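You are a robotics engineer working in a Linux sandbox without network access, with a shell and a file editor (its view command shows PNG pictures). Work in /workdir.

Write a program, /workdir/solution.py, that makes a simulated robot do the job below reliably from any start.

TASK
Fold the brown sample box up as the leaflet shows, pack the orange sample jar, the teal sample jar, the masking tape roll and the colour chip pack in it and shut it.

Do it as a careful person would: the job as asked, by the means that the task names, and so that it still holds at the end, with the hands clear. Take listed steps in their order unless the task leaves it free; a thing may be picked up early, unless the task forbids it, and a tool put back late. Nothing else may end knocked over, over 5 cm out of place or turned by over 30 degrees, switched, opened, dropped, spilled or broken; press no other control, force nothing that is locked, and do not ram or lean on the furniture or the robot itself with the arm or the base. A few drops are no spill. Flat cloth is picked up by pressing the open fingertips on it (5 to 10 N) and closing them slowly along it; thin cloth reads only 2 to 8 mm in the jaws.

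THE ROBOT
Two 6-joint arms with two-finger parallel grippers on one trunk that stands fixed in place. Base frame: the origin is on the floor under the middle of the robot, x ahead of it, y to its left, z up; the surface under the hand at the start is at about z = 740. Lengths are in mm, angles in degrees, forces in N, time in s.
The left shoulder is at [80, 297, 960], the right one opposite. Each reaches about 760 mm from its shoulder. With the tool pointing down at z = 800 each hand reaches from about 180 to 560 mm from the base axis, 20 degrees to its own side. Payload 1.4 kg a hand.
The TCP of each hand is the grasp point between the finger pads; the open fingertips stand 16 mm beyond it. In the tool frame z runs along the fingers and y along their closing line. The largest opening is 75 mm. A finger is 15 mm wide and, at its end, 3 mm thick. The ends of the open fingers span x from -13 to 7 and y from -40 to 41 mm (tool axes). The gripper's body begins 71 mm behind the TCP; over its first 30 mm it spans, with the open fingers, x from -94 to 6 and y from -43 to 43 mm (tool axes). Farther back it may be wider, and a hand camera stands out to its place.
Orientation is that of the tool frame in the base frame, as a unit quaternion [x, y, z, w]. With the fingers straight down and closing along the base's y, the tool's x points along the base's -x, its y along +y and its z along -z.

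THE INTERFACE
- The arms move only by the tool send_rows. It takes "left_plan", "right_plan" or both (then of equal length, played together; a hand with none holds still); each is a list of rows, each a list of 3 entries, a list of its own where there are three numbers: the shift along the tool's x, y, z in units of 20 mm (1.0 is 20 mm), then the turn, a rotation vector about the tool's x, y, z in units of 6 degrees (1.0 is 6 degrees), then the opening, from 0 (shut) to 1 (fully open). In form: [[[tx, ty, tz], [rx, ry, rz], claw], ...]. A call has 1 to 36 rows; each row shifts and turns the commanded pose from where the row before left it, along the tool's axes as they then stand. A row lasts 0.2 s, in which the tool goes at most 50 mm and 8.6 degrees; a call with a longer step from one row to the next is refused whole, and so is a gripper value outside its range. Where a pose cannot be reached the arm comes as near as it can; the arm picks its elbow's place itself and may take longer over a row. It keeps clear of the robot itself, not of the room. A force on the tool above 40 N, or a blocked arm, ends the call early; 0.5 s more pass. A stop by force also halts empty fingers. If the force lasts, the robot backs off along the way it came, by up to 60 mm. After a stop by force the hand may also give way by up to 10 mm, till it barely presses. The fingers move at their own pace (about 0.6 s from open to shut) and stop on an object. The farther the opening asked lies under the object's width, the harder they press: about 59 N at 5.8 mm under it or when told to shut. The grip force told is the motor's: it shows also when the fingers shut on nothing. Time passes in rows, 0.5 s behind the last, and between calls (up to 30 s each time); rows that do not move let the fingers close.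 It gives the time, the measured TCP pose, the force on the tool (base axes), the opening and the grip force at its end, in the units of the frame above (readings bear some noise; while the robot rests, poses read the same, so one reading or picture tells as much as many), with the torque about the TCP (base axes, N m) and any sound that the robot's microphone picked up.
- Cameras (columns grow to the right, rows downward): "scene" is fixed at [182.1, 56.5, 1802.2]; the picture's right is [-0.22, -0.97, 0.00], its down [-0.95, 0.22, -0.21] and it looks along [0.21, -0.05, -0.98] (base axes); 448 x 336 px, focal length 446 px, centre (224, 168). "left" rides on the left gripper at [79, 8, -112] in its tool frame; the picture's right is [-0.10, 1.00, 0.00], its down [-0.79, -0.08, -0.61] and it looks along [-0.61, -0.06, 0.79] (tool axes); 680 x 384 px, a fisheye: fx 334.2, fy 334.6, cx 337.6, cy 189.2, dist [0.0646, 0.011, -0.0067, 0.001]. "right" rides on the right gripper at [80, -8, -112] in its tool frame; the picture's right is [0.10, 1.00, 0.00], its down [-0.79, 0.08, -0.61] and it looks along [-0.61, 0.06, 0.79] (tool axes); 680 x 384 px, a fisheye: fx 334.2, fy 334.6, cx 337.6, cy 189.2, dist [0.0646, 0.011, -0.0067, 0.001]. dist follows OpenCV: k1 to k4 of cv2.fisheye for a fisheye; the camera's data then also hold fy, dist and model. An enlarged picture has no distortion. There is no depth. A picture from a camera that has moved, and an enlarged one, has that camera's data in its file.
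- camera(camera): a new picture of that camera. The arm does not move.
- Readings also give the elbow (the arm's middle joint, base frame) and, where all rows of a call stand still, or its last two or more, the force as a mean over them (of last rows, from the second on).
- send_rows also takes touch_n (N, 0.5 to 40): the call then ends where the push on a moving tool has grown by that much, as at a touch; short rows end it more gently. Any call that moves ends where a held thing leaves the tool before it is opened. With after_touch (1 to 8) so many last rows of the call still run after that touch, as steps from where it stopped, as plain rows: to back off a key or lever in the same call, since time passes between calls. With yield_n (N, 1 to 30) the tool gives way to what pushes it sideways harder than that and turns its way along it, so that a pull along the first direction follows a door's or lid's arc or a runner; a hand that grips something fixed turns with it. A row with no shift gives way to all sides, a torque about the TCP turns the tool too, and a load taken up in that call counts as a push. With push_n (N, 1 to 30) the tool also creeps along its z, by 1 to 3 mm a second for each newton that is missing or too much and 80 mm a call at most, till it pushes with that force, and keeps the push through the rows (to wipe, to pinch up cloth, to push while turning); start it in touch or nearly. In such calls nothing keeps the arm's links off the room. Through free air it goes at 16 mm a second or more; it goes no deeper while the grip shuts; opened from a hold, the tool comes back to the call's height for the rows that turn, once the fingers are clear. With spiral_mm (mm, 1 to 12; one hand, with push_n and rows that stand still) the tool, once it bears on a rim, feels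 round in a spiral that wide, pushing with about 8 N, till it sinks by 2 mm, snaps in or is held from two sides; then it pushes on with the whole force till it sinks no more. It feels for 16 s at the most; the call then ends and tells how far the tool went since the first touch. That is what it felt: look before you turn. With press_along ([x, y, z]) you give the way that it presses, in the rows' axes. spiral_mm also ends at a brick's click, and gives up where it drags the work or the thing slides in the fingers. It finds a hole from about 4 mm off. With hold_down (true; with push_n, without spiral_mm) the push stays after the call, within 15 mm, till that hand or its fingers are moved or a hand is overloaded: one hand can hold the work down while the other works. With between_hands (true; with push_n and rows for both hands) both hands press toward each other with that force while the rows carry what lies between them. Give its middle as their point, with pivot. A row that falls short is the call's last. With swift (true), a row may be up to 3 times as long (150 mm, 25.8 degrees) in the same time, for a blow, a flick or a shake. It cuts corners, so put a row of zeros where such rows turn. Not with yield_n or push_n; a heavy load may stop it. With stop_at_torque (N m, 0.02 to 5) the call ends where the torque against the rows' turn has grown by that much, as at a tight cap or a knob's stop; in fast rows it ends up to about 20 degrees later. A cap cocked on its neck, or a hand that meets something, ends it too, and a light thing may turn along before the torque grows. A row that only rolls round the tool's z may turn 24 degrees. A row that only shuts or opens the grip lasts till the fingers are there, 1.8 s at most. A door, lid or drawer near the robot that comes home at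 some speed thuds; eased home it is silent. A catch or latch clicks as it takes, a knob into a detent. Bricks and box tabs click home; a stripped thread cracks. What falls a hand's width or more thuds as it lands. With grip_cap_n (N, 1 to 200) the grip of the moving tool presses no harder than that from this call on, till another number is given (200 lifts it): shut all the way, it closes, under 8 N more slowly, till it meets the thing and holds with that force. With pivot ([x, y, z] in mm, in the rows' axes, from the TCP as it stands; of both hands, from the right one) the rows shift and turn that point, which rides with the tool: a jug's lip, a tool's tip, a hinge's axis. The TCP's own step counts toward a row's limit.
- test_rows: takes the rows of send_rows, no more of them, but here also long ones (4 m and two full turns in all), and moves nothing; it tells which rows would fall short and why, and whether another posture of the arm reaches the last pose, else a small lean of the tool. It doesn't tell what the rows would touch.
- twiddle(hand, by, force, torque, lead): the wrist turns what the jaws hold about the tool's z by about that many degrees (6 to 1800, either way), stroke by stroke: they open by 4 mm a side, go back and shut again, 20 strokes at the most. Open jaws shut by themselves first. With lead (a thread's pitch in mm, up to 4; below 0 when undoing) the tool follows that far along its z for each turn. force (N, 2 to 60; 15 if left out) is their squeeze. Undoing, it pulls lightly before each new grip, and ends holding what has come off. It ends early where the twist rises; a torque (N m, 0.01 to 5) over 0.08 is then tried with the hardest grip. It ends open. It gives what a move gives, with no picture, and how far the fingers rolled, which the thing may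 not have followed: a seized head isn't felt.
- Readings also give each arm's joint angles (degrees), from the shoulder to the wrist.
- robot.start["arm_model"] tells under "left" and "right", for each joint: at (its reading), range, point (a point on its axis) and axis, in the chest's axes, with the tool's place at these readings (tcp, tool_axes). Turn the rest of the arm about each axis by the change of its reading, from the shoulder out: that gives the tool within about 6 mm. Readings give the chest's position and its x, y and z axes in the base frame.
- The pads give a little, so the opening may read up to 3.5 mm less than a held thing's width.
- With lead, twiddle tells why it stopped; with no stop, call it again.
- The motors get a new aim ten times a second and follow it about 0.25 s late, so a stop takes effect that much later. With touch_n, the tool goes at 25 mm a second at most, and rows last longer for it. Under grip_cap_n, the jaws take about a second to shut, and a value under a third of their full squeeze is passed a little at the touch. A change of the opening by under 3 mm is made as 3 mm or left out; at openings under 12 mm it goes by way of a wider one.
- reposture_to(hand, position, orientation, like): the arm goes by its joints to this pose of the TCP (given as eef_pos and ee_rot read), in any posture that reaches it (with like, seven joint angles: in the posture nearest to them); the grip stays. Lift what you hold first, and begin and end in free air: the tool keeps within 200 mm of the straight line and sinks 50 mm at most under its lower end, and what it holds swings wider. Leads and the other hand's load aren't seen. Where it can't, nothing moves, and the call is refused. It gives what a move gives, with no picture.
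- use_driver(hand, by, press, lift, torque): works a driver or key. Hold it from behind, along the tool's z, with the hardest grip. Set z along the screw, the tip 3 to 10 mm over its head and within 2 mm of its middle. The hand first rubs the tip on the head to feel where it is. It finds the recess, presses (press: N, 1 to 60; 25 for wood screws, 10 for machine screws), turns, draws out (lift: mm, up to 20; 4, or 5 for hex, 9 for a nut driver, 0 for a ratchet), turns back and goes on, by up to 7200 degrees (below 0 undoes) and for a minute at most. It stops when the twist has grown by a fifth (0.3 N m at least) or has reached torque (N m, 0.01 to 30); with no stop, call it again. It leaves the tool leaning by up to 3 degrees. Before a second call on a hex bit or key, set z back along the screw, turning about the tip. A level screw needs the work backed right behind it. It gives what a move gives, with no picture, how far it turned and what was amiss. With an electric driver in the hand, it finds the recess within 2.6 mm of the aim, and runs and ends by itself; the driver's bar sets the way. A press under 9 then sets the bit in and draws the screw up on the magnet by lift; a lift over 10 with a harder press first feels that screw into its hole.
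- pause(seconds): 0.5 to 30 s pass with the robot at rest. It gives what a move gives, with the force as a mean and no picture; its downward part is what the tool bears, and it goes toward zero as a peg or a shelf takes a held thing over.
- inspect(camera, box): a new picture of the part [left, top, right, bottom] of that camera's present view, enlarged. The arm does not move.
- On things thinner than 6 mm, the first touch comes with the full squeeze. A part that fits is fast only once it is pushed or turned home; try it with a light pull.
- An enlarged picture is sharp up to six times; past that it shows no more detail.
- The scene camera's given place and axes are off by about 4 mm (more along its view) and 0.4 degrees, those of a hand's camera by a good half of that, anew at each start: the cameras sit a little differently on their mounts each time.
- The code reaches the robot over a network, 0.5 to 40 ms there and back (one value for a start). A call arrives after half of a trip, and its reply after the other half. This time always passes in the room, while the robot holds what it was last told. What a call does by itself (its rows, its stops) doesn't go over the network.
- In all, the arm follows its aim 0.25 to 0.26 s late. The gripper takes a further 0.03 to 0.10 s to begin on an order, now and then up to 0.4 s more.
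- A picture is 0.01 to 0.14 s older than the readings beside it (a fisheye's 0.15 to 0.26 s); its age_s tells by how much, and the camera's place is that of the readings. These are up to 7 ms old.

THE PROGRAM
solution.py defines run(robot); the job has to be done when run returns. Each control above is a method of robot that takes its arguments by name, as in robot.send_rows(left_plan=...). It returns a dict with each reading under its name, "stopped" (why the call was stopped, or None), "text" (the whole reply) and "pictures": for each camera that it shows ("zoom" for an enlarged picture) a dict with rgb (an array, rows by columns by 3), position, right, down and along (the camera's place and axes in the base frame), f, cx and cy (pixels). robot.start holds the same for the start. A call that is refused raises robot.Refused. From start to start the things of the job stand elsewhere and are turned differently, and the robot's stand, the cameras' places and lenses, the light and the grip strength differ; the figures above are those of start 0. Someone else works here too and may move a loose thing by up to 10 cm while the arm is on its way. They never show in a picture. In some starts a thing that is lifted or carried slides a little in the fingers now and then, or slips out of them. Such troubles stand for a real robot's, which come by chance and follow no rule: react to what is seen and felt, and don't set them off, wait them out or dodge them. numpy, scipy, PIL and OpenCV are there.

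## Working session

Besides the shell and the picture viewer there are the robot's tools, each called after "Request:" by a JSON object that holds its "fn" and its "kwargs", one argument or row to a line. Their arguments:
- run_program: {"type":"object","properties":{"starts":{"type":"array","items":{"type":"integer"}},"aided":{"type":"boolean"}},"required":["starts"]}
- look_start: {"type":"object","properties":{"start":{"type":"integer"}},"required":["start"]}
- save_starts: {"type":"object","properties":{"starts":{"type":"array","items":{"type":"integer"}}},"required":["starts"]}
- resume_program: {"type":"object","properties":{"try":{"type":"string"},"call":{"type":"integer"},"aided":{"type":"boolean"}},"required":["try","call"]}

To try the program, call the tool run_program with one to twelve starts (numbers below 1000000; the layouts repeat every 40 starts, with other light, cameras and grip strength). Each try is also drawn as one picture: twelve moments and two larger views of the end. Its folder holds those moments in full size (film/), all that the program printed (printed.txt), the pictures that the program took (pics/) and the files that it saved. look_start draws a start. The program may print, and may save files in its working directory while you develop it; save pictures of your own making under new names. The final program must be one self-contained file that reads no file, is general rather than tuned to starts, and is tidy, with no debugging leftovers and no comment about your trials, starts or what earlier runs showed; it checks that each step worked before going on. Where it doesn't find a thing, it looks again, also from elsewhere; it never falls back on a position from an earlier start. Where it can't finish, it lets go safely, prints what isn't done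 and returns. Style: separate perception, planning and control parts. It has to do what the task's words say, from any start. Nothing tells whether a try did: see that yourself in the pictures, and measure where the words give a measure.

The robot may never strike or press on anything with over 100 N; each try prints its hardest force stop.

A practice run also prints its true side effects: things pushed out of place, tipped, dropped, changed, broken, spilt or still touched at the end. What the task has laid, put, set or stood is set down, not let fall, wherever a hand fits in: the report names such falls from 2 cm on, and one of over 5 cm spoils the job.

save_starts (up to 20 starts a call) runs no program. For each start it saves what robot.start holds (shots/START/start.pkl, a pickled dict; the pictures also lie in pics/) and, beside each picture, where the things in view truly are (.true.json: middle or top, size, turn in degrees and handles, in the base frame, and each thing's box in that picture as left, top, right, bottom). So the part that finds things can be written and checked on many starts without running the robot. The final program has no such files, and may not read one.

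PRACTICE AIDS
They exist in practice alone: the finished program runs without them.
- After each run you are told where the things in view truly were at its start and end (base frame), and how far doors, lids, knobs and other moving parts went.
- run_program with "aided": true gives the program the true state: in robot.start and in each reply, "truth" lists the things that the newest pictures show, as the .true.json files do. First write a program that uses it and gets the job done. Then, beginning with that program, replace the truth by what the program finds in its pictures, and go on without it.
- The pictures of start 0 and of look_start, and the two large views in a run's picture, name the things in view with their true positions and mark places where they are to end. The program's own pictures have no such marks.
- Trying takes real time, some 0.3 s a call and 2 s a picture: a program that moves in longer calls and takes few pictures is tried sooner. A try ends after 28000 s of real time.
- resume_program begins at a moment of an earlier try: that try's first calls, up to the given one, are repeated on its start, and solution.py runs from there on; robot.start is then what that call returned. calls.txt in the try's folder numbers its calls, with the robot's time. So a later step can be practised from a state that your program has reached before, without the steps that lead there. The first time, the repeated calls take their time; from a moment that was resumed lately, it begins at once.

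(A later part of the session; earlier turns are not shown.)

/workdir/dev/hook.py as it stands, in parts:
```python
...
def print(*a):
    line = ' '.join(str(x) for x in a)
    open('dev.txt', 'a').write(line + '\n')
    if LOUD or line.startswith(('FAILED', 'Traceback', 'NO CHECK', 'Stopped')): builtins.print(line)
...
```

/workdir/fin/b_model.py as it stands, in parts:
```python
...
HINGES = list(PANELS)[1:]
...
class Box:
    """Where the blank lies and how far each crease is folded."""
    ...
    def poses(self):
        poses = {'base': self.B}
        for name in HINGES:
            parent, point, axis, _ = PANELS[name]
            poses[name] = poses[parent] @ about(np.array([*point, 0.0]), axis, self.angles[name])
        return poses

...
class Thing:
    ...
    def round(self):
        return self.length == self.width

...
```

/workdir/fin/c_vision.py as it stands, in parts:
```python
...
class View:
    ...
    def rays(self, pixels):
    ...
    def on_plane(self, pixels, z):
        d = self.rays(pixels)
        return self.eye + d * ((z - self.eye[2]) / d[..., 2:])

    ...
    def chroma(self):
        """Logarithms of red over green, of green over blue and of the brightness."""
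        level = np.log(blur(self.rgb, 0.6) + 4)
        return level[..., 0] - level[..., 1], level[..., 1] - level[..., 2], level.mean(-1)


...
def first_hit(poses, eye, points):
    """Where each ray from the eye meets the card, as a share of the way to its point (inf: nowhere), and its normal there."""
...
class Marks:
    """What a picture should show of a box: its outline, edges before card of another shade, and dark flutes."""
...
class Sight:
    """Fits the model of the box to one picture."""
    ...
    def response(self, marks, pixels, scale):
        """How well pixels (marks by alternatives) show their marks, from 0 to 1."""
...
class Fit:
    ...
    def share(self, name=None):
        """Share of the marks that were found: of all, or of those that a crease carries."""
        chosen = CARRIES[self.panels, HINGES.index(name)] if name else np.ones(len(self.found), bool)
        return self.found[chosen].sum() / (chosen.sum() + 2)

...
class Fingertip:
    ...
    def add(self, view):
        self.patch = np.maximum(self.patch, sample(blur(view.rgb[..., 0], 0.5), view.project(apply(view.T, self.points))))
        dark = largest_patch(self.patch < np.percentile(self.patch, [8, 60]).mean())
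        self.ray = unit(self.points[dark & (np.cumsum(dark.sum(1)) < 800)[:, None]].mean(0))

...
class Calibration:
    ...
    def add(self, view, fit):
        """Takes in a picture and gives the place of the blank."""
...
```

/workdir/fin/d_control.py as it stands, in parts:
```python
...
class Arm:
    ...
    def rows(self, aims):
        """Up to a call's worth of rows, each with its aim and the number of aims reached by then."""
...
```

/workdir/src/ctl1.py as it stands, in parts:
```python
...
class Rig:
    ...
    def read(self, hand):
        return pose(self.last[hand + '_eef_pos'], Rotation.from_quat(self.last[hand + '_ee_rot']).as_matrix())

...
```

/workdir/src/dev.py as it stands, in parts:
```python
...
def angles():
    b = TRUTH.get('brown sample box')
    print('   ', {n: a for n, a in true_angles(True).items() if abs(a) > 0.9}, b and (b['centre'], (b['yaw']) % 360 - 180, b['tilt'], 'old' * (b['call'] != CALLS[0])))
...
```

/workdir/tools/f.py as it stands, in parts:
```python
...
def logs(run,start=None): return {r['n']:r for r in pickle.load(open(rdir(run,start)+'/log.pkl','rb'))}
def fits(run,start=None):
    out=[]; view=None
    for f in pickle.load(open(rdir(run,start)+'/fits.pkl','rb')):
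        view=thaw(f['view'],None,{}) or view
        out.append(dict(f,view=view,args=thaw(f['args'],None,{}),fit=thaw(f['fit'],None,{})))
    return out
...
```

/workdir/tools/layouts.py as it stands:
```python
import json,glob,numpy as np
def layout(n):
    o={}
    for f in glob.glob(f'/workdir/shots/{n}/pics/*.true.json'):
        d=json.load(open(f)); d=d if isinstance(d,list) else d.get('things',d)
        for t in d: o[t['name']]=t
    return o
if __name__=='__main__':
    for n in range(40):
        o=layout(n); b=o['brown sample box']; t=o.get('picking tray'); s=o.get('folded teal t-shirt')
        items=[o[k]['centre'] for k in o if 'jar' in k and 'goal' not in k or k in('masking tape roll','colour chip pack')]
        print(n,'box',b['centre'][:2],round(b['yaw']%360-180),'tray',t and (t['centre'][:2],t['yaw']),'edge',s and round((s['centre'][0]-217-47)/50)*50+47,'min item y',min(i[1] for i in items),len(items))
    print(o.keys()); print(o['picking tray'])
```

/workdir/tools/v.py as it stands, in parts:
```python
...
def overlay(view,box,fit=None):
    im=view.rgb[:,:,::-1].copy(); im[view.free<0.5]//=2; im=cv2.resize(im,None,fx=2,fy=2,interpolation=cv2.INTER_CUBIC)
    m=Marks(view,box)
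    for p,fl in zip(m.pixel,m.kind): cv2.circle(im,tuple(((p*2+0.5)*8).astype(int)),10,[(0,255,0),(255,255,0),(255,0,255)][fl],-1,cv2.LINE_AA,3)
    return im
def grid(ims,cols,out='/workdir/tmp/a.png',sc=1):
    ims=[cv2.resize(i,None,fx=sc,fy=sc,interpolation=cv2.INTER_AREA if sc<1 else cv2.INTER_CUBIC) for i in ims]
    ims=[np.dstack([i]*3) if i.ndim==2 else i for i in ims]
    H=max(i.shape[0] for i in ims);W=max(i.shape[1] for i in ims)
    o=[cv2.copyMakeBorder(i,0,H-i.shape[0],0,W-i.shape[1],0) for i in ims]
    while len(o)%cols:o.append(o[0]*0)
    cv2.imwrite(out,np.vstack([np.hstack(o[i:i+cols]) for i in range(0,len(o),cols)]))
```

```bash
cd /workdir && cat tools/f.py tools/d.sh; ls runs | tail -12; ls runs/067*17; W=170 tools/d.sh 067 17 200
```

```text
import pickle,sys,glob,json,time
for _f in sorted(glob.glob('/workdir/fin/*.py')): exec(open(_f).read())
np.set_printoptions(precision=1,suppress=True,linewidth=200)
_s=open('/workdir/tools/v.py').read(); exec(_s[_s.index('def load'):])
_s=open('/workdir/tools/layouts.py').read(); exec(_s[:_s.index('if __name__')])
_h=open('/workdir/dev/hook.py').read(); exec(_h[_h.index('def freeze'):_h.index('def checkpoint')])
def rdir(run,start): return glob.glob(f'/workdir/runs/{run}_*{start}')[0] if start is not None else glob.glob(f'/workdir/runs/{run}_*')[0]
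def logs(run,start=None): return {r['n']:r for r in pickle.load(open(rdir(run,start)+'/log.pkl','rb'))}
def fits(run,start=None):
    out=[]; view=None
    for f in pickle.load(open(rdir(run,start)+'/fits.pkl','rb')):
        view=thaw(f['view'],None,{}) or view
        out.append(dict(f,view=view,args=thaw(f['args'],None,{}),fit=thaw(f['fit'],None,{})))
    return out
def ckjob(run,start=None,i=-1):
    f=sorted(glob.glob(rdir(run,start)+'/ck_*.pkl'),key=lambda f:float(f.split('ck_')[1].split('_')[0]))[i]
    return thaw(pickle.load(open(f,'rb'))[0],None,{})
def trace(run,start,a,b,name,hand='right',along=0):
    L=logs(run,start); box=[f for f in fits(run,start) if f['n']<=a][-1]['fit'].box; box=box.changed(box_pose(*box.place))
    cut=Section(box,name,along,1)
    for n in range(a+1,b+1):
        r=L[n]; x=r['arms'][hand]; o=''
        if x['force'] is None: continue
        for T in (x['at'],x['goal']):
            inner=np.sign(T[:3,1]@cut.n); t=apply(T,[0,inner*x['width']/2,16])-cut.spot(0)
            o+=' a%6.1f z%6.1f k%5.1f roll%6.1f yaw%5.1f |'%(t@cut.n,t[2],t@cut.k,bearing(-T[2,2],-T[:3,2]@cut.n),np.degrees(np.arcsin(T[:3,1]@cut.k)))
        F=np.array(x['force']); g=re.search(hand+r'_finger_force: ([\d.]+)',r['text'])[1]
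        print(n,r['control'][:5],o,'w%5.1f g%5s'%(x['width'],g),'F n%4.0f k%4.0f z%4.0f'%(F@cut.n,F@cut.k,F[2]),'STOP'*('stopped in' in r['text']))
#!/bin/bash
# d.sh run start [from-call] : compact dev log
awk -v a=${3:-0} '{n=$1; if($1=="!!"||$1=="**")n=$2; if($1=="==")n=$3; sub(/-.*/,"",n); if(n+0>=a || n !~ /^[0-9]/) print}' /workdir/runs/$1_*start$2/dev.txt | sed -e 's/\. / /g; s/\.\]/]/g; s/  */ /g; s/\[ /[/g; s/ (the readings.*//; s/the force on the tool passed its limit/force/; s/the held thing left the tool/heldleft/; s/hand out of reach, approached as far as the arm can/REACH/; s/stopped in row/row/; s/ hand)/)/' | cut -c1-${W:-150}
065_start2
065_start30
065_start37
065_start5
065_start8
066_start8
067_start1
067_start17
067_start2
067_start37
067_start5
067_start8
calls.txt
ck_165.6_74.pkl
ck_554.1_277.pkl
ck_788.9_391.pkl
ck_870.5_433.pkl
dev.txt
film
film.png
fits.pkl
log.pkl
pics
printed.txt
solution.py
table.pkl
table edge 150.0 right -535.0 tray [357 191.9] [194.5 206.6] [355.0, 193.0, 747.0]
205 see 0.80 [376 -154 7] err [-3.1 -4.2 0.6] near 11/11(1.1) nfe -0/0(0.9) nbe 2/0(0.8) sh 0.96
 !! 215 row 1 (right): force at 40 N
205-218 crease near room 10 cost 0 al 0.90/80 [2 0.9 0.4 0.2] STOPPED
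222 see 0.78 [385 -153 7] err [-3.2 -4.3 -0.2] near 12/12(1.0) nfe -1/0(0.9) nbe 2/0(0.8) sh 0.97
 !! 233 row 1 (right): force at 40 N
222-236 stand near 148 room 11 cost 7 al 0.88/79 [1.9 0.7 0.2 0.3] STOPPED
240 see 0.83 [388 -152 7] err [-1.3 -2.7 -0.2] near 13/14(0.7) nfe 1/0(0.6) nbe -4/0(2.3) sh 0.88
240-257 stand near 148 room 12 cost 7 al 0.97/73 [-2.4 1.2 1 0.3] 
260 see 0.86 [375 -157 7] err [-0.5 -1.7 -0.3] near 69/71(0.2) nfe 0/0(0.3) nbe 1/0(0.4) sh 0.94
260-273 overfold near 148 room 14 cost 2 al 0.87/100 [0.3 1.7 -1.6 0.5] 
276 see 0.75 [375 -159 7] err [-0.6 -3.6 -0.2] near 87/89(0.3) nfe -14/-14(0.4) nbe -1/-14(1.3) sh 0.75
== CK 277 t 554 next fold_ears real 724
277-291 crease inner room 31 cost 0 al 0.74/75 [-1.2 5.1 1.5 -0 ] 
294 see 0.79 [375 -156 7] err [-2 2.7 0.6] inner 17/18(1.5) sh 0.71
294-305 carry [370 -170 5] room 12 cost 0 al 0.74/168 [0.4 -5.6 -0.2 -0.2] 
308 see 0.65 [372 -172 6] err [-0.4 -1.4 0.7] near 86/87(0.4) far 88/86(0.6) 
311 see 0.77 [370 -173 5] err [-1.6 -2.5 0.3] nfe -14/-14(0.3) near 86/87(0.3) nbe -3/-14(1.1) sh 0.89
311-326 ear near front ear 146 room 12 cost 2 al 0.89/131 [-0.8 2.8 1.1 0.4] 
329 see 0.91 [382 -168 5] err [-0.1 1.6 -0.2] nfe 87/87(0.4) near 87/89(0.3) nbe -14/-14(0.4) sh 0.86
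332 see 0.85 [378 -171 5] err [-4.3 -0.6 -0 ] ffe -12/-13(0.4) far 86/86(0.4) fbe -13/-13(0.7) sh 0.93
332-346 ear far front ear 146 room 12 cost 2 al 0.97/173 [4.5 -0 -1.2 -0.2] 
349 see 0.85 [373 -177 5] err [-0.1 -0.9 0.3] ffe 83/87(1.0) far 88/88(0.4) fbe -13/-13(0.6) sh 0.60
352 see 0.90 [373 -177 5] err [-0.1 -0.6 -0.2] nbe -15/-14(0.4) near 87/89(0.3) nfe 87/87(0.4) sh 0.94
352-366 ear near back ear 146 room 15 cost 0 al 0.71/183 [-1.8 -4.3 -1.9 -0 ] 
369 see 0.86 [369 -181 7] err [-1.7 -4.4 0.2] nbe 87/86(0.5) near 88/89(0.2) nfe 85/87(0.7) sh 0.81
372 see 0.88 [368 -181 7] err [-3.4 -3.6 0.2] fbe -14/-13(0.8) far 89/88(0.6) ffe 86/87(0.7) sh 0.69
372-387 ear far back ear 146 room 13 cost 0 al 0.87/159 [0 0.6 -1.2 0.1] 
390 see 0.89 [359 -182 6] err [-1.8 -2.7 0.4] fbe 86/87(0.4) far 89/88(0.6) ffe 87/87(0.7) sh 0.83
== CK 391 t 789 next raise_front real 1119
391-400 pin room 38 cost 0 al 0.73/205 [-1.5 2.1 -1.6 0.6] 
404 see 0.73 [357 -174 7] err [-7.3 3.8 0.7] 
 !! 409 row 2 (left): force at 40 N
404-412 raise_front room 14 cost 0 al 0.76/99 [-1.7 4.1 -1 0.8] STOPPED
416 see 0.84 [354 -176 6] err [-10.2 2.5 0.3] front 2/0(1.2) inner 14/18(2.7) nfe 86/87(1.1) ffe 85/87(0.6) sh 0.79
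416-426 raise_front room 14 cost 0 al 0.76/103 [-0.5 4.7 0.2 0.7] 
429 see 0.48 WEAK [353 -187 7] err [-15.5 57.9 -0.6] front 75/28(2.3) inner 22/20(8.1) nfe 86/87(12.0) ffe 84/87(1.0) sh 0.39
429 seeW 0.50 WEAK [356 -207 7] err [-13.4 37.8 -0.8] front 49/28(0.9) inner 12/20(1.6) nfe 85/87(1.7) ffe 91/87(1.4) sh 0.58
432 see 0.34 WEAK [351 -174 9] err [-17.7 71.3 0.8] front 12/28(12.0) inner 14/20(12.0) nfe 88/87(1.4) ffe 95/87(1.5) sh 0.00
432 seeW 0.69 [359 -224 9] err [-9.8 21 0.9] front 40/28(0.3) inner 8/20(1.0) nfe 108/87(1.3) ffe 105/87(0.7) sh 0.73
== CK 433 t 870 next lock_front real 1238
437-451 carry [370 -170 5] room 13 cost 0 al 0.59/168 [5.4 -1.3 -1.6 -0.5] 
454 see 0.68 [378 -197 4] err [-1.5 -1.8 -0.3] near 87/89(0.2) far 91/88(0.9) 
454-465 carry [370 -170 5] room 12 cost 0 al 0.75/172 [0.8 -0.5 -0.3 0.3] 
468 see 0.77 [373 -174 4] err [-1.2 -2.5 0.4] near 86/87(0.3) far 89/88(0.8) 
468-477 pin room 43 cost 0 al 0.57/200 [-1.7 2 -1.6 0.5] 
480 see 0.77 [366 -167 5] err [-8.2 4 0.8] 
 !! 490 row 5 (left): heldleft
 !! 496 row 2 (left): heldleft
480-502 roll_over room 12 cost 0 al 0.43/151 [2 0.3 0.9 0.8] 
506 see 0.58 [367 -167 5] err [-6.7 4.1 0.7] front 83/31(0.8) top 72/3(12.0) inner 104/32(12.0) 
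506 seeW 0.33 WEAK [362 -98 5] err [-12.1 73.1 0.8] front 89/31(0.9) top 70/3(11.5) inner 102/32(11.3) 
509 al 0.35/96 [-4.2 -2.2 -1.2 -0.5]
512 see 0.58 [367 -162 5] err [-7 8.7 0.9] 
512 seeW 0.35 WEAK [362 -98 5] err [-12.3 72.8 0.8] 
515 al 0.39/96 [-5.3 -6.9 -1.4 -0.9]
518 see 0.55 WEAK [367 -162 5] err [-6 8.7 0.7] 
518 seeW 0.35 WEAK [363 -101 4] err [-10.3 69.5 0.1] 
521 see 0.55 WEAK [367 -162 5] err [-6.1 8.8 0.7] 
521 seeW 0.37 WEAK [363 -101 4] err [-10.5 69.8 0.2] 
524 see 0.55 WEAK [367 -162 5] err [-6.1 8.7 0.7] 
524 seeW 0.36 WEAK [363 -101 4] err [-10.4 69.7 0.1] 
527 see 0.55 WEAK [367 -162 5] err [-6.2 8.7 0.7] 
527 seeW 0.35 WEAK [363 -102 4] err [-10.1 69.4 0.1] 
530 see 0.55 [367 -162 5] err [-6.2 8.8 0.7] 
530 seeW 0.36 WEAK [363 -102 4] err [-10.2 69.2 0.1] 
533 al 0.20/62 [-2.6 -1.1 -1.5 0.2]
536 see 0.56 [367 -163 5] err [-6.4 8.7 0.7] 
536 seeW 0.37 WEAK [362 -102 4] err [-11.2 70.4 0.3] 
506-536 lock room 18 cost 0 al 0.20/62 [-2.6 -1.1 -1.5 0.2] STOPPED
539 al 0.39/94 [-5 -6.5 -1.1 -0.9]
542 see 0.57 [367 -162 5] err [-6.3 9.8 0.7] 
542 seeW 0.37 WEAK [362 -100 5] err [-10.9 72.3 0.6] 
545 al 0.38/98 [-4.9 -7.4 -1 -1 ]
548 see 0.53 WEAK [367 -163 5] err [-6.4 9.4 0.6] 
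548 seeW 0.40 WEAK [362 -102 4] err [-10.5 69.9 -0.1] 
551 see 0.57 [367 -163 5] err [-6.4 9.3 0.6] 
551 seeW 0.37 WEAK [363 -102 4] err [-10 70.2 -0.1] 
554 al 0.36/95 [-5.2 -7 -1.1 -0.9]
557 see 0.55 WEAK [366 -162 5] err [-6.5 9.6 0.6] 
557 seeW 0.36 WEAK [362 -101 4] err [-11.2 71.3 0.3] 
560 see 0.55 WEAK [366 -162 5] err [-6.5 9.7 0.6] 
560 seeW 0.35 WEAK [362 -101 4] err [-10.9 70.8 0.1] 
563 see 0.54 WEAK [366 -162 5] err [-6.6 9.5 0.6] 
563 seeW 0.36 WEAK [362 -101 4] err [-10.9 70.8 0.1] 
566 see 0.54 WEAK [366 -162 5] err [-6.8 9.6 0.5] 
566 seeW 0.37 WEAK [362 -101 4] err [-11.1 70.9 0 ] 
569 see 0.54 WEAK [366 -163 5] err [-6.7 9.5 0.5] 
569 seeW 0.37 WEAK [362 -101 4] err [-11.3 70.7 0.1] 
FAILED in lock_front the box could not be made out
```

```bash
cd /workdir && W=170 tools/d.sh 067 8 255; echo; W=170 tools/d.sh 067 2 300; echo;  W=170 tools/d.sh 067 37 280
```

```text
table edge 195.0 right -635.0 tray [371.9 141.1] [189.5 214.7] [370.0, 141.0, 747.0]
259 see 0.89 [391 -205 13] err [5.4 -2.4 -0.6] nbe 87/87(0.4) near 86/87(0.3) nfe 86/87(0.5) sh 0.69
262 see 0.82 [391 -202 14] err [4.7 1.1 -0.3] fbe -15/-15(0.6) far 91/89(0.7) ffe 86/87(0.5) sh 0.64
262-277 ear far back ear 146 room 12 cost 1 al 0.87/191 [-0.8 -3 -1.3 -0.3] 
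280 see 0.88 [382 -207 13] err [5.5 -2.4 -0.2] fbe 87/86(0.4) far 90/89(0.8) ffe 87/87(0.5) sh 0.76
== CK 281 t 604 next raise_front real 840
281-289 pin room 39 cost 0 al 0.84/187 [-2.7 2.5 -0.4 0.5] 
293 see 0.80 [380 -207 13] err [3.7 -2.4 -0 ] 
293-305 raise_front room 12 cost 0 al 0.48/98 [0.5 4.6 -1.4 1 ] 
308 see 0.80 [379 -208 13] err [4 -3 -0.1] front 50/50(0.4) inner 22/21(1.1) nfe 88/87(0.7) ffe 85/90(0.6) sh 0.55
== CK 309 t 657 next lock_front real 918
312 al 0.22/117 [1.5 1.3 0.3 -0.1]
315 see 0.53 WEAK [381 -206 13] err [6.1 -0.7 0.1] 
315 seeW 0.53 WEAK [381 -206 13] err [6.1 -0.7 0.1] 
318 see 0.42 WEAK [378 -203 13] err [2.7 1.7 0.1] 
318 seeW 0.13 WEAK [393 -107 -8] err [18.2 97.8 -21.3] 
321 see 0.41 WEAK [380 -207 14] err [4.6 -1.6 0.5] 
321 seeW 0.04 WEAK [267 -152 24] err [-107.6 52.9 10.5] 
324 see 0.53 WEAK [381 -206 13] err [6.2 -0.8 0.1] 
324 seeW 0.53 WEAK [381 -206 13] err [6.2 -0.8 0.1] 
327 see 0.52 WEAK [381 -206 13] err [6.2 -0.7 0.1] 
327 seeW 0.52 WEAK [381 -206 13] err [6.2 -0.7 0.1] 
FAILED in lock_front the box could not be made out

table edge 300.0 right -535.0 tray [468.8 207.7] [201.1 176.8] [473.0, 209.0, 747.0]
306 see 0.94 [420 -170 19] err [-2.3 -3.1 0.2] nbe 87/87(0.4) near 85/86(0.3) nfe 85/86(0.4) sh 0.94
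309 see 0.94 [420 -167 19] err [-2.2 -0.4 0.2] fbe -12/-12(0.5) far 89/88(0.6) ffe 85/86(0.4) sh 0.93
309-324 ear far back ear 146 room 18 cost 1 al 0.90/194 [-1.7 -5.2 -0.8 -0.2] 
327 see 0.90 [416 -172 18] err [-1 -6.2 -0.1] fbe 87/87(0.4) far 89/88(0.8) ffe 86/86(0.5) sh 0.83
== CK 328 t 698 next raise_front real 844
328-337 pin room 34 cost 0 al 0.91/179 [-1.9 3.1 -0.5 0.6] 
340 see 0.87 [411 -167 18] err [-6.3 -1.2 0.5] 
340-352 raise_front room 16 cost 0 al 0.46/98 [1.1 2.9 -0.9 0.6] 
355 see 0.91 [411 -170 18] err [-4.9 -4.4 0.4] front 51/51(0.5) inner 18/20(1.2) nfe 85/86(0.9) ffe 83/86(0.6) sh 0.82
== CK 356 t 750 next lock_front real 917
 !! 372 row 1 (left): heldleft
356-377 roll_over room 11 cost 0 al 0.60/109 [3.4 5.7 1.3 0.1] 
FAILED in lock_front the box could not be made out
 !! 380 left REACH: row 4 (row 4: the arm would meet the other arm; short by 10.0 mm and 0.0 degrees)
 !! 383 left REACH: row 1 (row 1: the arm would meet the other arm; short by 25.0 mm and 1.0 degrees)
 !! 386 left REACH: row 1 (row 1: the arm would meet the other arm; short by 25.0 mm and 1.0 degrees)

table edge 145.0 right -625.0 tray [394 143.7] [182.8 205.5] [404.0, 142.0, 747.0]
286 see 0.93 [392 -226 2] err [-6.3 -0 0.9] nbe 86/86(0.4) near 85/87(0.3) nfe 86/87(0.6) sh 0.86
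289 see 0.93 [391 -227 2] err [-7.5 -1.3 0.7] fbe -14/-13(0.6) far 89/88(0.5) ffe 86/87(0.6) sh 0.93
289-304 ear far back ear 146 room 12 cost 0 al 0.93/166 [0.5 2.6 -2 0.2] 
307 see 0.91 [378 -226 1] err [-6.2 -1.7 1.1] fbe 86/87(0.4) far 89/89(0.5) ffe 87/87(0.7) sh 0.86
== CK 308 t 645 next raise_front real 940
308-316 pin room 43 cost 0 al 0.77/202 [-1.5 2.2 -0.6 0.4] 
320 see 0.77 [383 -231 0] err [-0.9 -7.2 0.1] 
320-332 raise_front room 43 cost 0 al 0.76/100 [-0.8 1 -3.3 0.9] 
335 see 0.87 [384 -229 -0] err [-0.3 -5 -0.2] front 50/51(0.7) inner 24/21(1.3) nfe 82/87(1.4) ffe 85/90(1.3) sh 0.76
== CK 336 t 698 next lock_front real 1013
 !! 347 row 4 (left): heldleft
336-357 roll_over room 11 cost 0 al 0.63/107 [-3.1 0.3 -2.2 0.1] 
FAILED in lock_front the box could not be made out
```

```bash
cd /workdir && cat tools/v.py | sed -n '/def load/,$p' | head -60; cat > tmp/p1.py <<'E'
exec(open('/workdir/tools/f.py').read())
F=fits('067',8)
ims=[]
for f in F:
    if f['n'] in (296,308,312,315,318) and f['kind'] in ('align','locate'):
        if any(n==f['n'] for n,_ in ims): continue
        tb=Box(f['truth'][0],{k:v for k,v in f['truth'][1].items() if k in HINGES})
        print(f['n'],f['kind'],{k:round(v) for k,v in f['fit'].box.angles.items() if abs(v)>3},{k:round(v) for k,v in tb.angles.items() if abs(v)>3})
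        ims.append((f['n'],overlay(f['view'],f['fit'].box)))
grid([i for _,i in ims],2,'/workdir/tmp/a.png',1)
E
python3 tmp/p1.py
```

```text
def load(run): return pickle.load(open(glob.glob(f'/workdir/runs/{run}*')[0]+'/log.pkl','rb'))
def tcp(st,h): return pose(st[h+'_eef_pos'],Rotation.from_quat(st[h+'_ee_rot']).as_matrix())
NAMES = {'right side': 'near', 'left side': 'far', 'front wall': 'front', 'wall top': 'top', 'inner wall': 'inner', 'back wall': 'back', 'lid': 'lid', 'tuck flap': 'flap'}
def myname(n): n=n.replace('brown sample box ',''); return NAMES.get(n) or n.replace('right', 'near').replace('left', 'far').replace('lid wing', 'wing').replace('lid ', '')
def overlay(view,box,fit=None):
    im=view.rgb[:,:,::-1].copy(); im[view.free<0.5]//=2; im=cv2.resize(im,None,fx=2,fy=2,interpolation=cv2.INTER_CUBIC)
    m=Marks(view,box)
    for p,fl in zip(m.pixel,m.kind): cv2.circle(im,tuple(((p*2+0.5)*8).astype(int)),10,[(0,255,0),(255,255,0),(255,0,255)][fl],-1,cv2.LINE_AA,3)
    return im
def grid(ims,cols,out='/workdir/tmp/a.png',sc=1):
    ims=[cv2.resize(i,None,fx=sc,fy=sc,interpolation=cv2.INTER_AREA if sc<1 else cv2.INTER_CUBIC) for i in ims]
    ims=[np.dstack([i]*3) if i.ndim==2 else i for i in ims]
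    H=max(i.shape[0] for i in ims);W=max(i.shape[1] for i in ims)
    o=[cv2.copyMakeBorder(i,0,H-i.shape[0],0,W-i.shape[1],0) for i in ims]
    while len(o)%cols:o.append(o[0]*0)
    cv2.imwrite(out,np.vstack([np.hstack(o[i:i+cols]) for i in range(0,len(o),cols)]))
296 align {'inner': 13, 'far': 89, 'far front ear': 87, 'far back ear': 87, 'near': 86, 'near front ear': 86, 'near back ear': 87} {'inner': 16, 'far': 89, 'far front ear': 87, 'far back ear': 86, 'near': 87, 'near front ear': 87, 'near back ear': 87}
308 locate {'front': 50, 'inner': 22, 'far': 90, 'far front ear': 85, 'far back ear': 87, 'near': 87, 'near front ear': 88, 'near back ear': 87} {'front': 50, 'inner': 21, 'far': 89, 'far front ear': 90, 'far back ear': 86, 'near': 87, 'near front ear': 87, 'near back ear': 86}
312 align {'front': 49, 'inner': 22, 'far': 90, 'far front ear': 85, 'far back ear': 87, 'near': 86, 'near front ear': 88, 'near back ear': 87} {'front': 50, 'inner': 21, 'far': 89, 'far front ear': 87, 'far back ear': 86, 'near': 87, 'near front ear': 87, 'near back ear': 86}
315 locate {'front': 50, 'inner': 22, 'far': 90, 'far front ear': 84, 'far back ear': 87, 'near': 86, 'near front ear': 88, 'near back ear': 87} {'front': 50, 'inner': 21, 'far': 89, 'far front ear': 87, 'far back ear': 86, 'near': 87, 'near front ear': 87, 'near back ear': 86}
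318 locate {'front': 49, 'inner': 22, 'far': 89, 'far front ear': 85, 'far back ear': 87, 'near': 87, 'near front ear': 88, 'near back ear': 87} {'front': 49, 'inner': 21, 'far': 89, 'far front ear': 87, 'far back ear': 86, 'near': 87, 'near front ear': 87, 'near back ear': 86}
```

View /workdir/tmp/a.png

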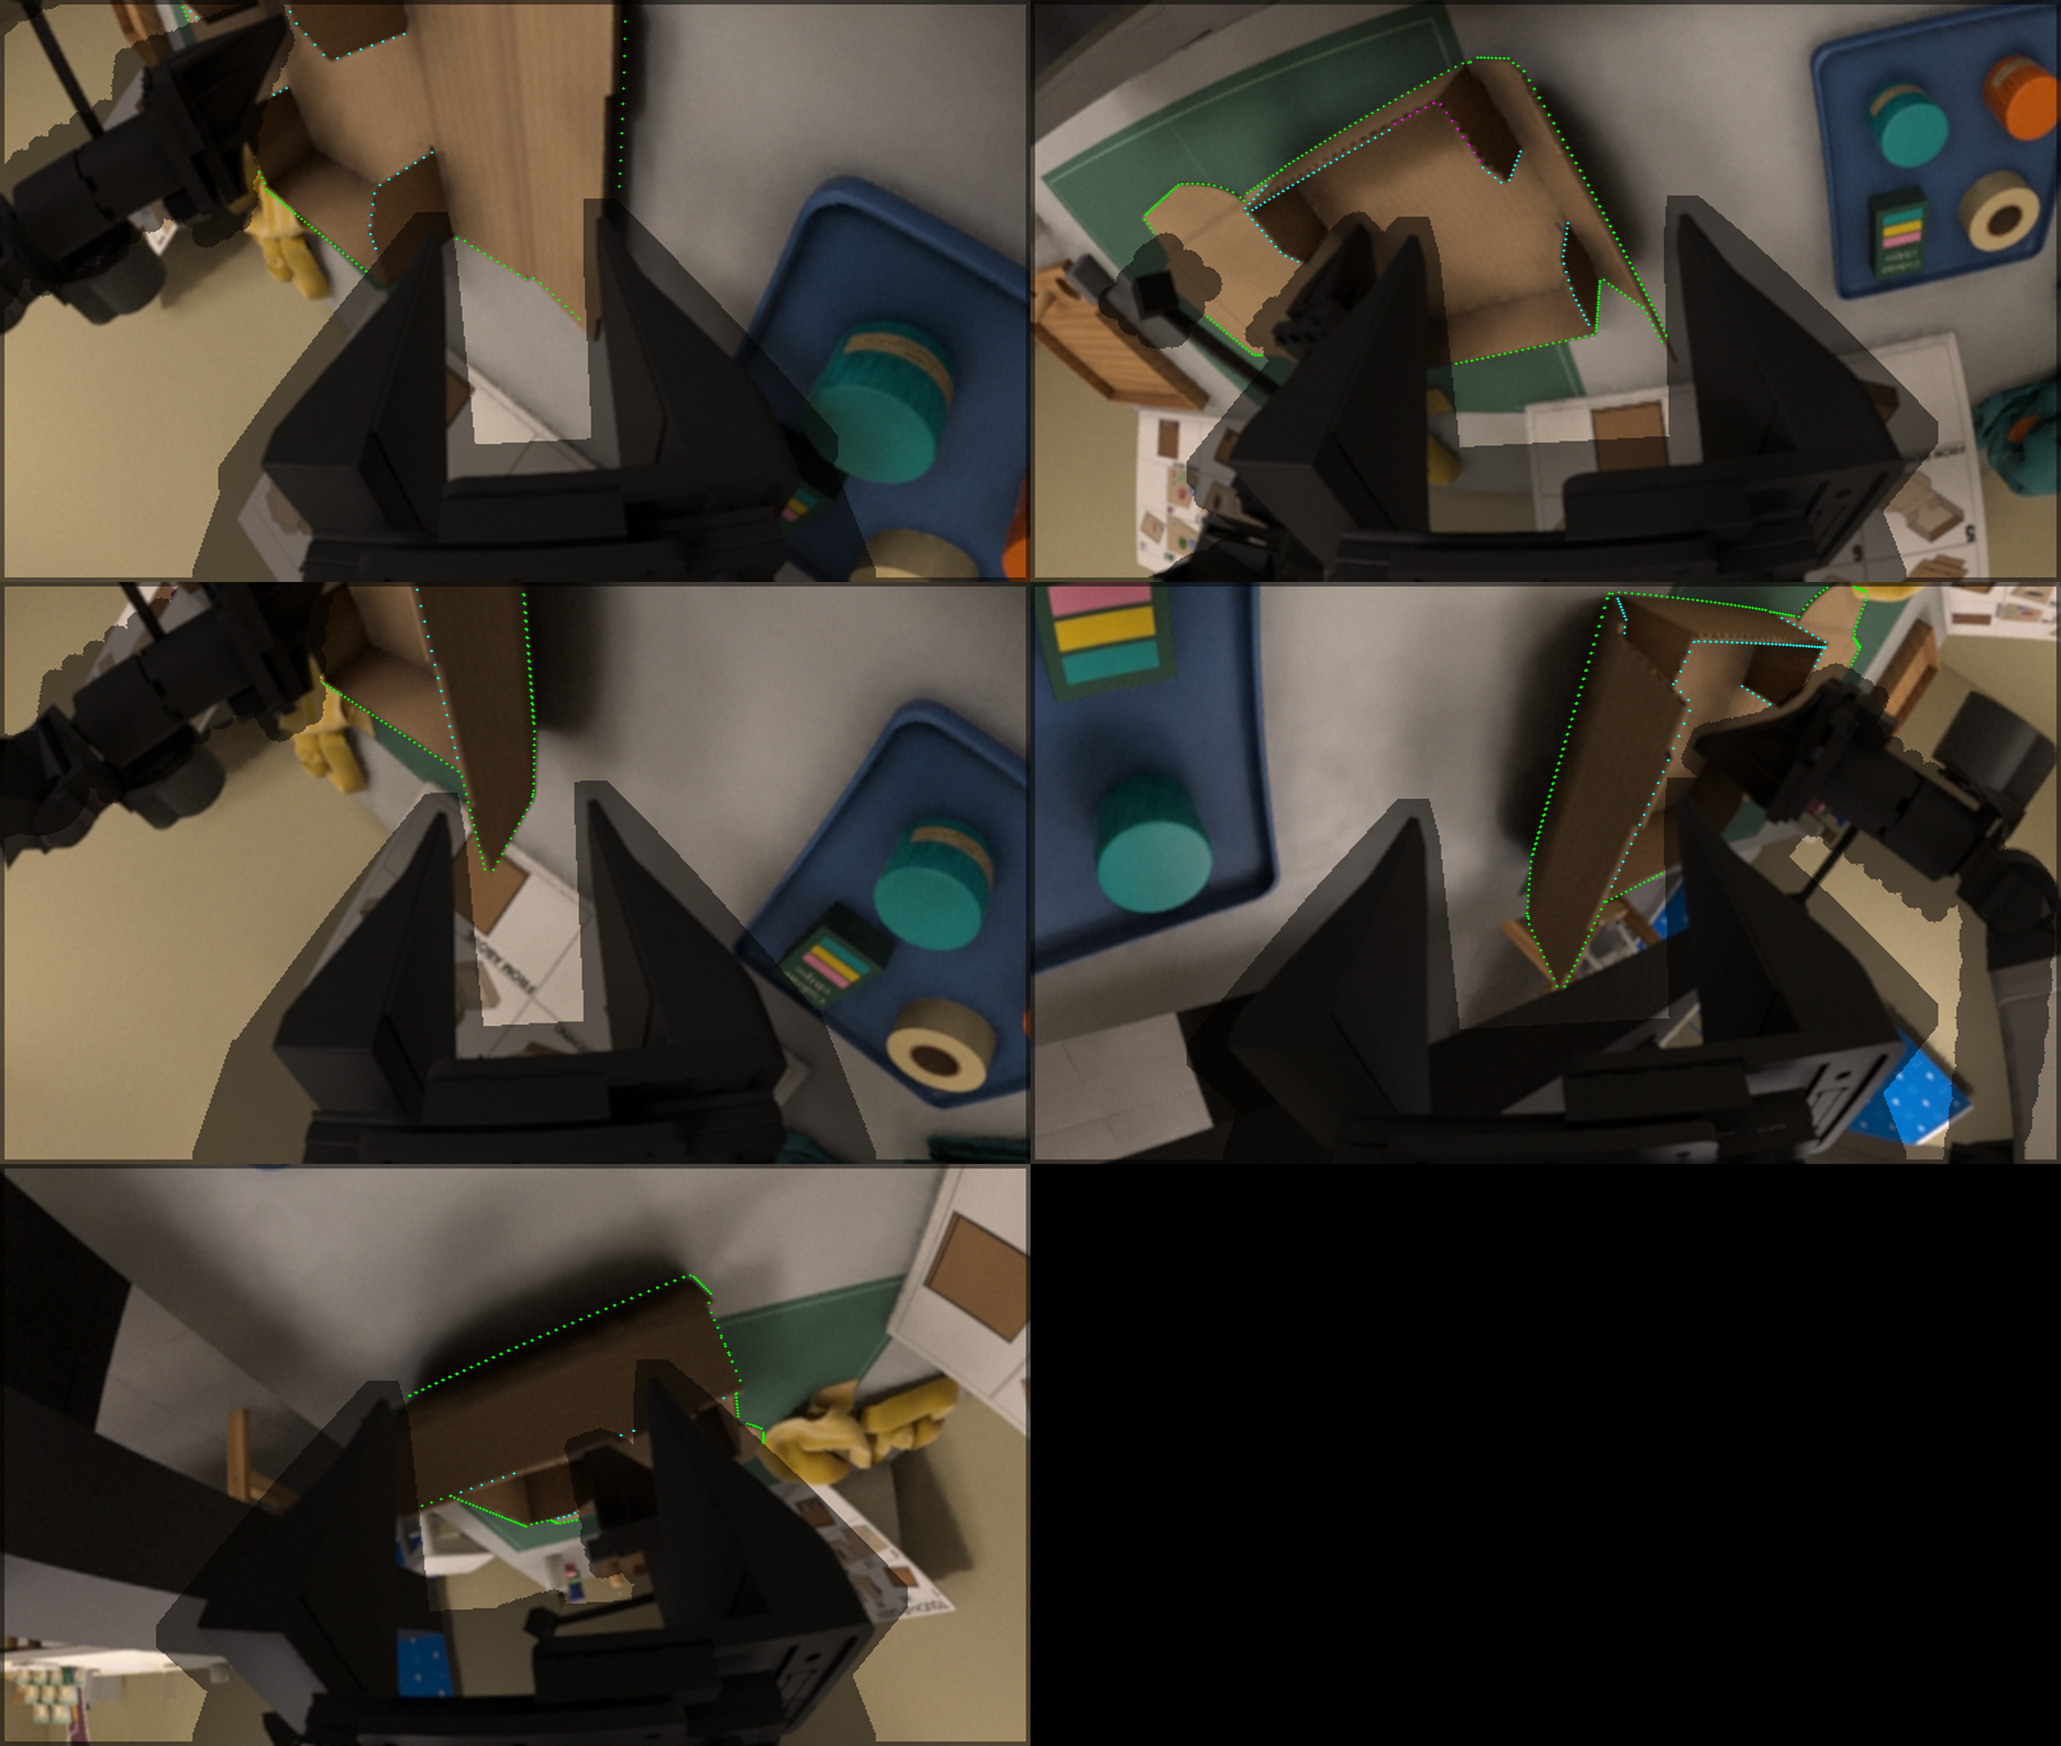

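```bash
cd /workdir && cat > tmp/p1.py <<'E'
exec(open('/workdir/tools/f.py').read())
def show(view,box):
    s=Sight(view); m=Marks(view,box)
    offs=np.arange(-1.5,1.6,.25); px=m.pixel[:,None]+offs[:,None]*m.normal[:,None]
    r=s.response(m,px,1).max(1)
    im=cv2.cvtColor((s.card*200).astype(np.uint8),cv2.COLOR_GRAY2BGR)
    for p,x in zip(m.pixel,r): cv2.circle(im,tuple((p*8).astype(int)),10,(0,255,0) if x>0.32 else (0,0,255),-1,cv2.LINE_AA,3)
    return im
if __name__=='__main__':
  F=fits('067',8)
  ims=[]
  for f in F:
    if f['n'] in (296,312,315,318) and f['kind'] in ('align','locate'):
        if any(n==f['n'] for n,_ in ims): continue
        ims.append((f['n'],show(f['view'],f['fit'].box)))
        v=f['view']; red,yellow,light=v.chroma()
        brown = (red > 0.1) & (red < 0.42) & (yellow > 0.12) & (yellow < 0.55) & (light > 4.2)
        print(f['n'],np.median(red[brown]),np.median(yellow[brown]),brown.sum())
        if f['n']==318:
            for p in ((370,130),(370,95),(200,60),(400,95)): print(p,v.rgb[p[1]-2:p[1]+3,p[0]-2:p[0]+3].mean((0,1)),red[p[::-1]].round(2),yellow[p[::-1]].round(2))
  grid([i for _,i in ims],2,'/workdir/tmp/a.png',1)
E
python3 tmp/p1.py
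```

```text
296 0.1446023 0.30898023 77954
312 0.13790584 0.2871151 66966
315 0.14191532 0.27866364 35248
318 0.14111209 0.2975254 43280
(370, 130) [36.6 26.4 15.3] 0.25 0.46
(370, 95) [19.9 16.  11.7] 0.17 0.27
(200, 60) [141.3 132.1 124.1] 0.07 0.06
(400, 95) [12.   9.4  5.4] 0.2 0.38
```

View /workdir/tmp/a.png

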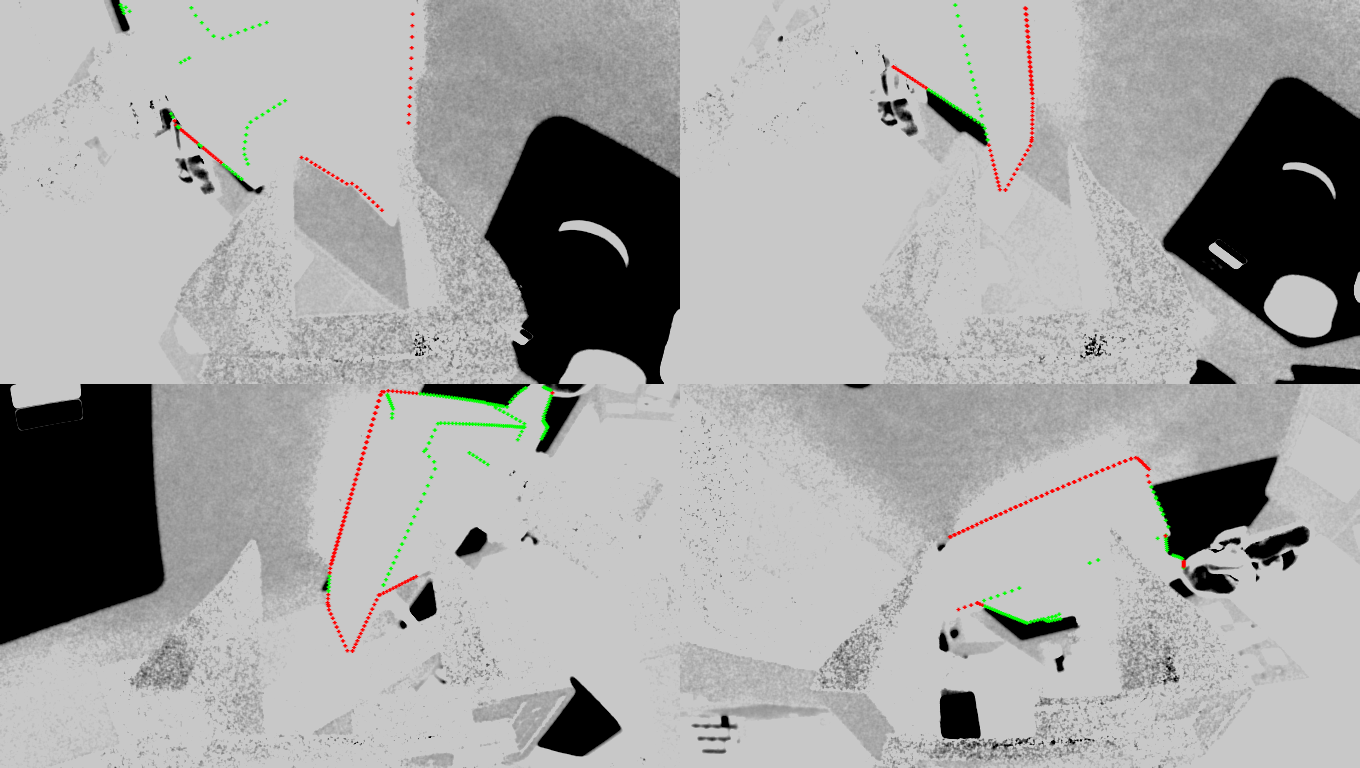

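```bash
cd /workdir && cat > tmp/p2.py <<'E'
exec(open('/workdir/tools/f.py').read())
for st in (1,2,5,8,17,37):
    F=fits('067',st); rows={}
    L=logs('067',st)
    seen=set()
    for f in F:
        if f['fit'] is None or f['n'] in seen or f['fit'].share()<0.7: continue
        seen.add(f['n']); v=f['view']; box=f['fit'].box
        red,yellow,light=v.chroma()
        px=np.stack(np.meshgrid(np.arange(4,680,8),np.arange(4,384,8)),-1).reshape(-1,2)
        d=v.rays(px); sh,nrm=first_hit(box.poses(),v.eye,v.eye+d*100)
        fr=v.free[px[:,1],px[:,0]]>0.5
        on=np.isfinite(sh)&fr
        g=lambda im,m: im[px[m,1],px[m,0]]
        lit=on.copy(); lit[on]=g(light,on)>4.2
        dk=on.copy(); dk[on]=g(light,on)<3.7
        P=v.on_plane(px,740); tab=fr&~on&(d[:,2]<-.3)&(P[:,0]>360)&(P[:,0]<600)&(P[:,1]>-50)&(P[:,1]<30)
        brown = (red > 0.1) & (red < 0.42) & (yellow > 0.12) & (yellow < 0.55) & (light > 4.2)
        hand=min('left','right',key=lambda h:np.linalg.norm(L[f['n']]['arms'][h]['at'][:3,3]-v.eye))
        m=lambda im,k: np.median(g(im,k)) if k.sum()>10 else np.nan
        rows.setdefault(hand,[]).append([m(red,lit),m(yellow,lit),m(light,lit),m(red,dk),m(yellow,dk),m(red,tab),m(yellow,tab),m(light,tab),np.median(red[brown]),np.median(yellow[brown])])
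    np.set_printoptions(precision=2,suppress=True,linewidth=200)
    for h,r in rows.items():
        r=np.array(r); print(st,h,len(r)); print('  ',np.nanpercentile(r,3,axis=0)); print('  ',np.nanpercentile(r,97,axis=0))
E
python3 tmp/p2.py 2>&1 | grep -v -i warn | grep -v "^  *re"
```

```text
1 right 25
   [ 0.21  0.28  4.61   nan   nan -0.32 -0.26  3.9   0.21  0.28]
   [0.22 0.29 4.83  nan  nan 0.04 0.04 4.96 0.22 0.29]
1 left 6
   [ 0.18  0.26  4.67   nan   nan -0.26 -0.01  4.22  0.18  0.26]
   [0.19 0.27 4.82  nan  nan 0.01 0.03 4.76 0.19 0.27]
2 right 46
   [0.19 0.29 4.62 0.26 0.37 0.01 0.03 4.89 0.19 0.29]
   [0.2  0.3  4.88 0.32 0.51 0.02 0.04 5.13 0.2  0.3 ]
2 left 11
   [0.21 0.31 4.59 0.3  0.42 0.04 0.05 4.79 0.2  0.3 ]
   [0.22 0.32 4.87 0.35 0.48 0.04 0.06 5.17 0.21 0.31]
5 right 32
   [ 0.17  0.25  4.67   nan   nan -0.   -0.01  4.97  0.17  0.25]
   [0.18 0.26 4.89  nan  nan 0.   0.01 5.13 0.18 0.26]
5 left 7
   [0.17 0.25 4.92  nan  nan 0.   0.01 5.02 0.17 0.25]
   [0.18 0.26 4.98  nan  nan 0.01 0.02 5.15 0.18 0.26]
8 right 40
   [0.2  0.32 4.62 0.21 0.29 0.02 0.06 4.84 0.2  0.32]
   [0.22 0.34 4.86 0.33 0.55 0.04 0.08 5.17 0.21 0.33]
8 left 10
   [0.25 0.35 4.53 0.38 0.53 0.07 0.07 4.72 0.25 0.34]
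   [0.26 0.35 4.76 0.39 0.54 0.08 0.1  4.93 0.26 0.35]
17 right 55
   [0.19 0.29 4.61 0.24 0.4  0.02 0.04 4.68 0.19 0.29]
   [0.2  0.31 4.87 0.32 0.57 0.03 0.06 5.09 0.2  0.31]
17 left 12
   [ 0.17  0.28  4.74  0.25  0.46 -0.2   0.03  4.61  0.17  0.28]
   [0.18 0.29 4.91 0.29 0.5  0.01 0.13 5.04 0.18 0.29]
37 right 43
   [0.21 0.32 4.68 0.3  0.48 0.03 0.06 4.96 0.21 0.32]
   [0.22 0.34 4.95 0.33 0.51 0.05 0.08 5.16 0.22 0.34]
37 left 10
   [ 0.17  0.31  4.63  0.3   0.5  -0.    0.04  4.89  0.17  0.31]
   [0.18 0.32 4.87 0.33 0.53 0.01 0.07 5.09 0.18 0.32]
```

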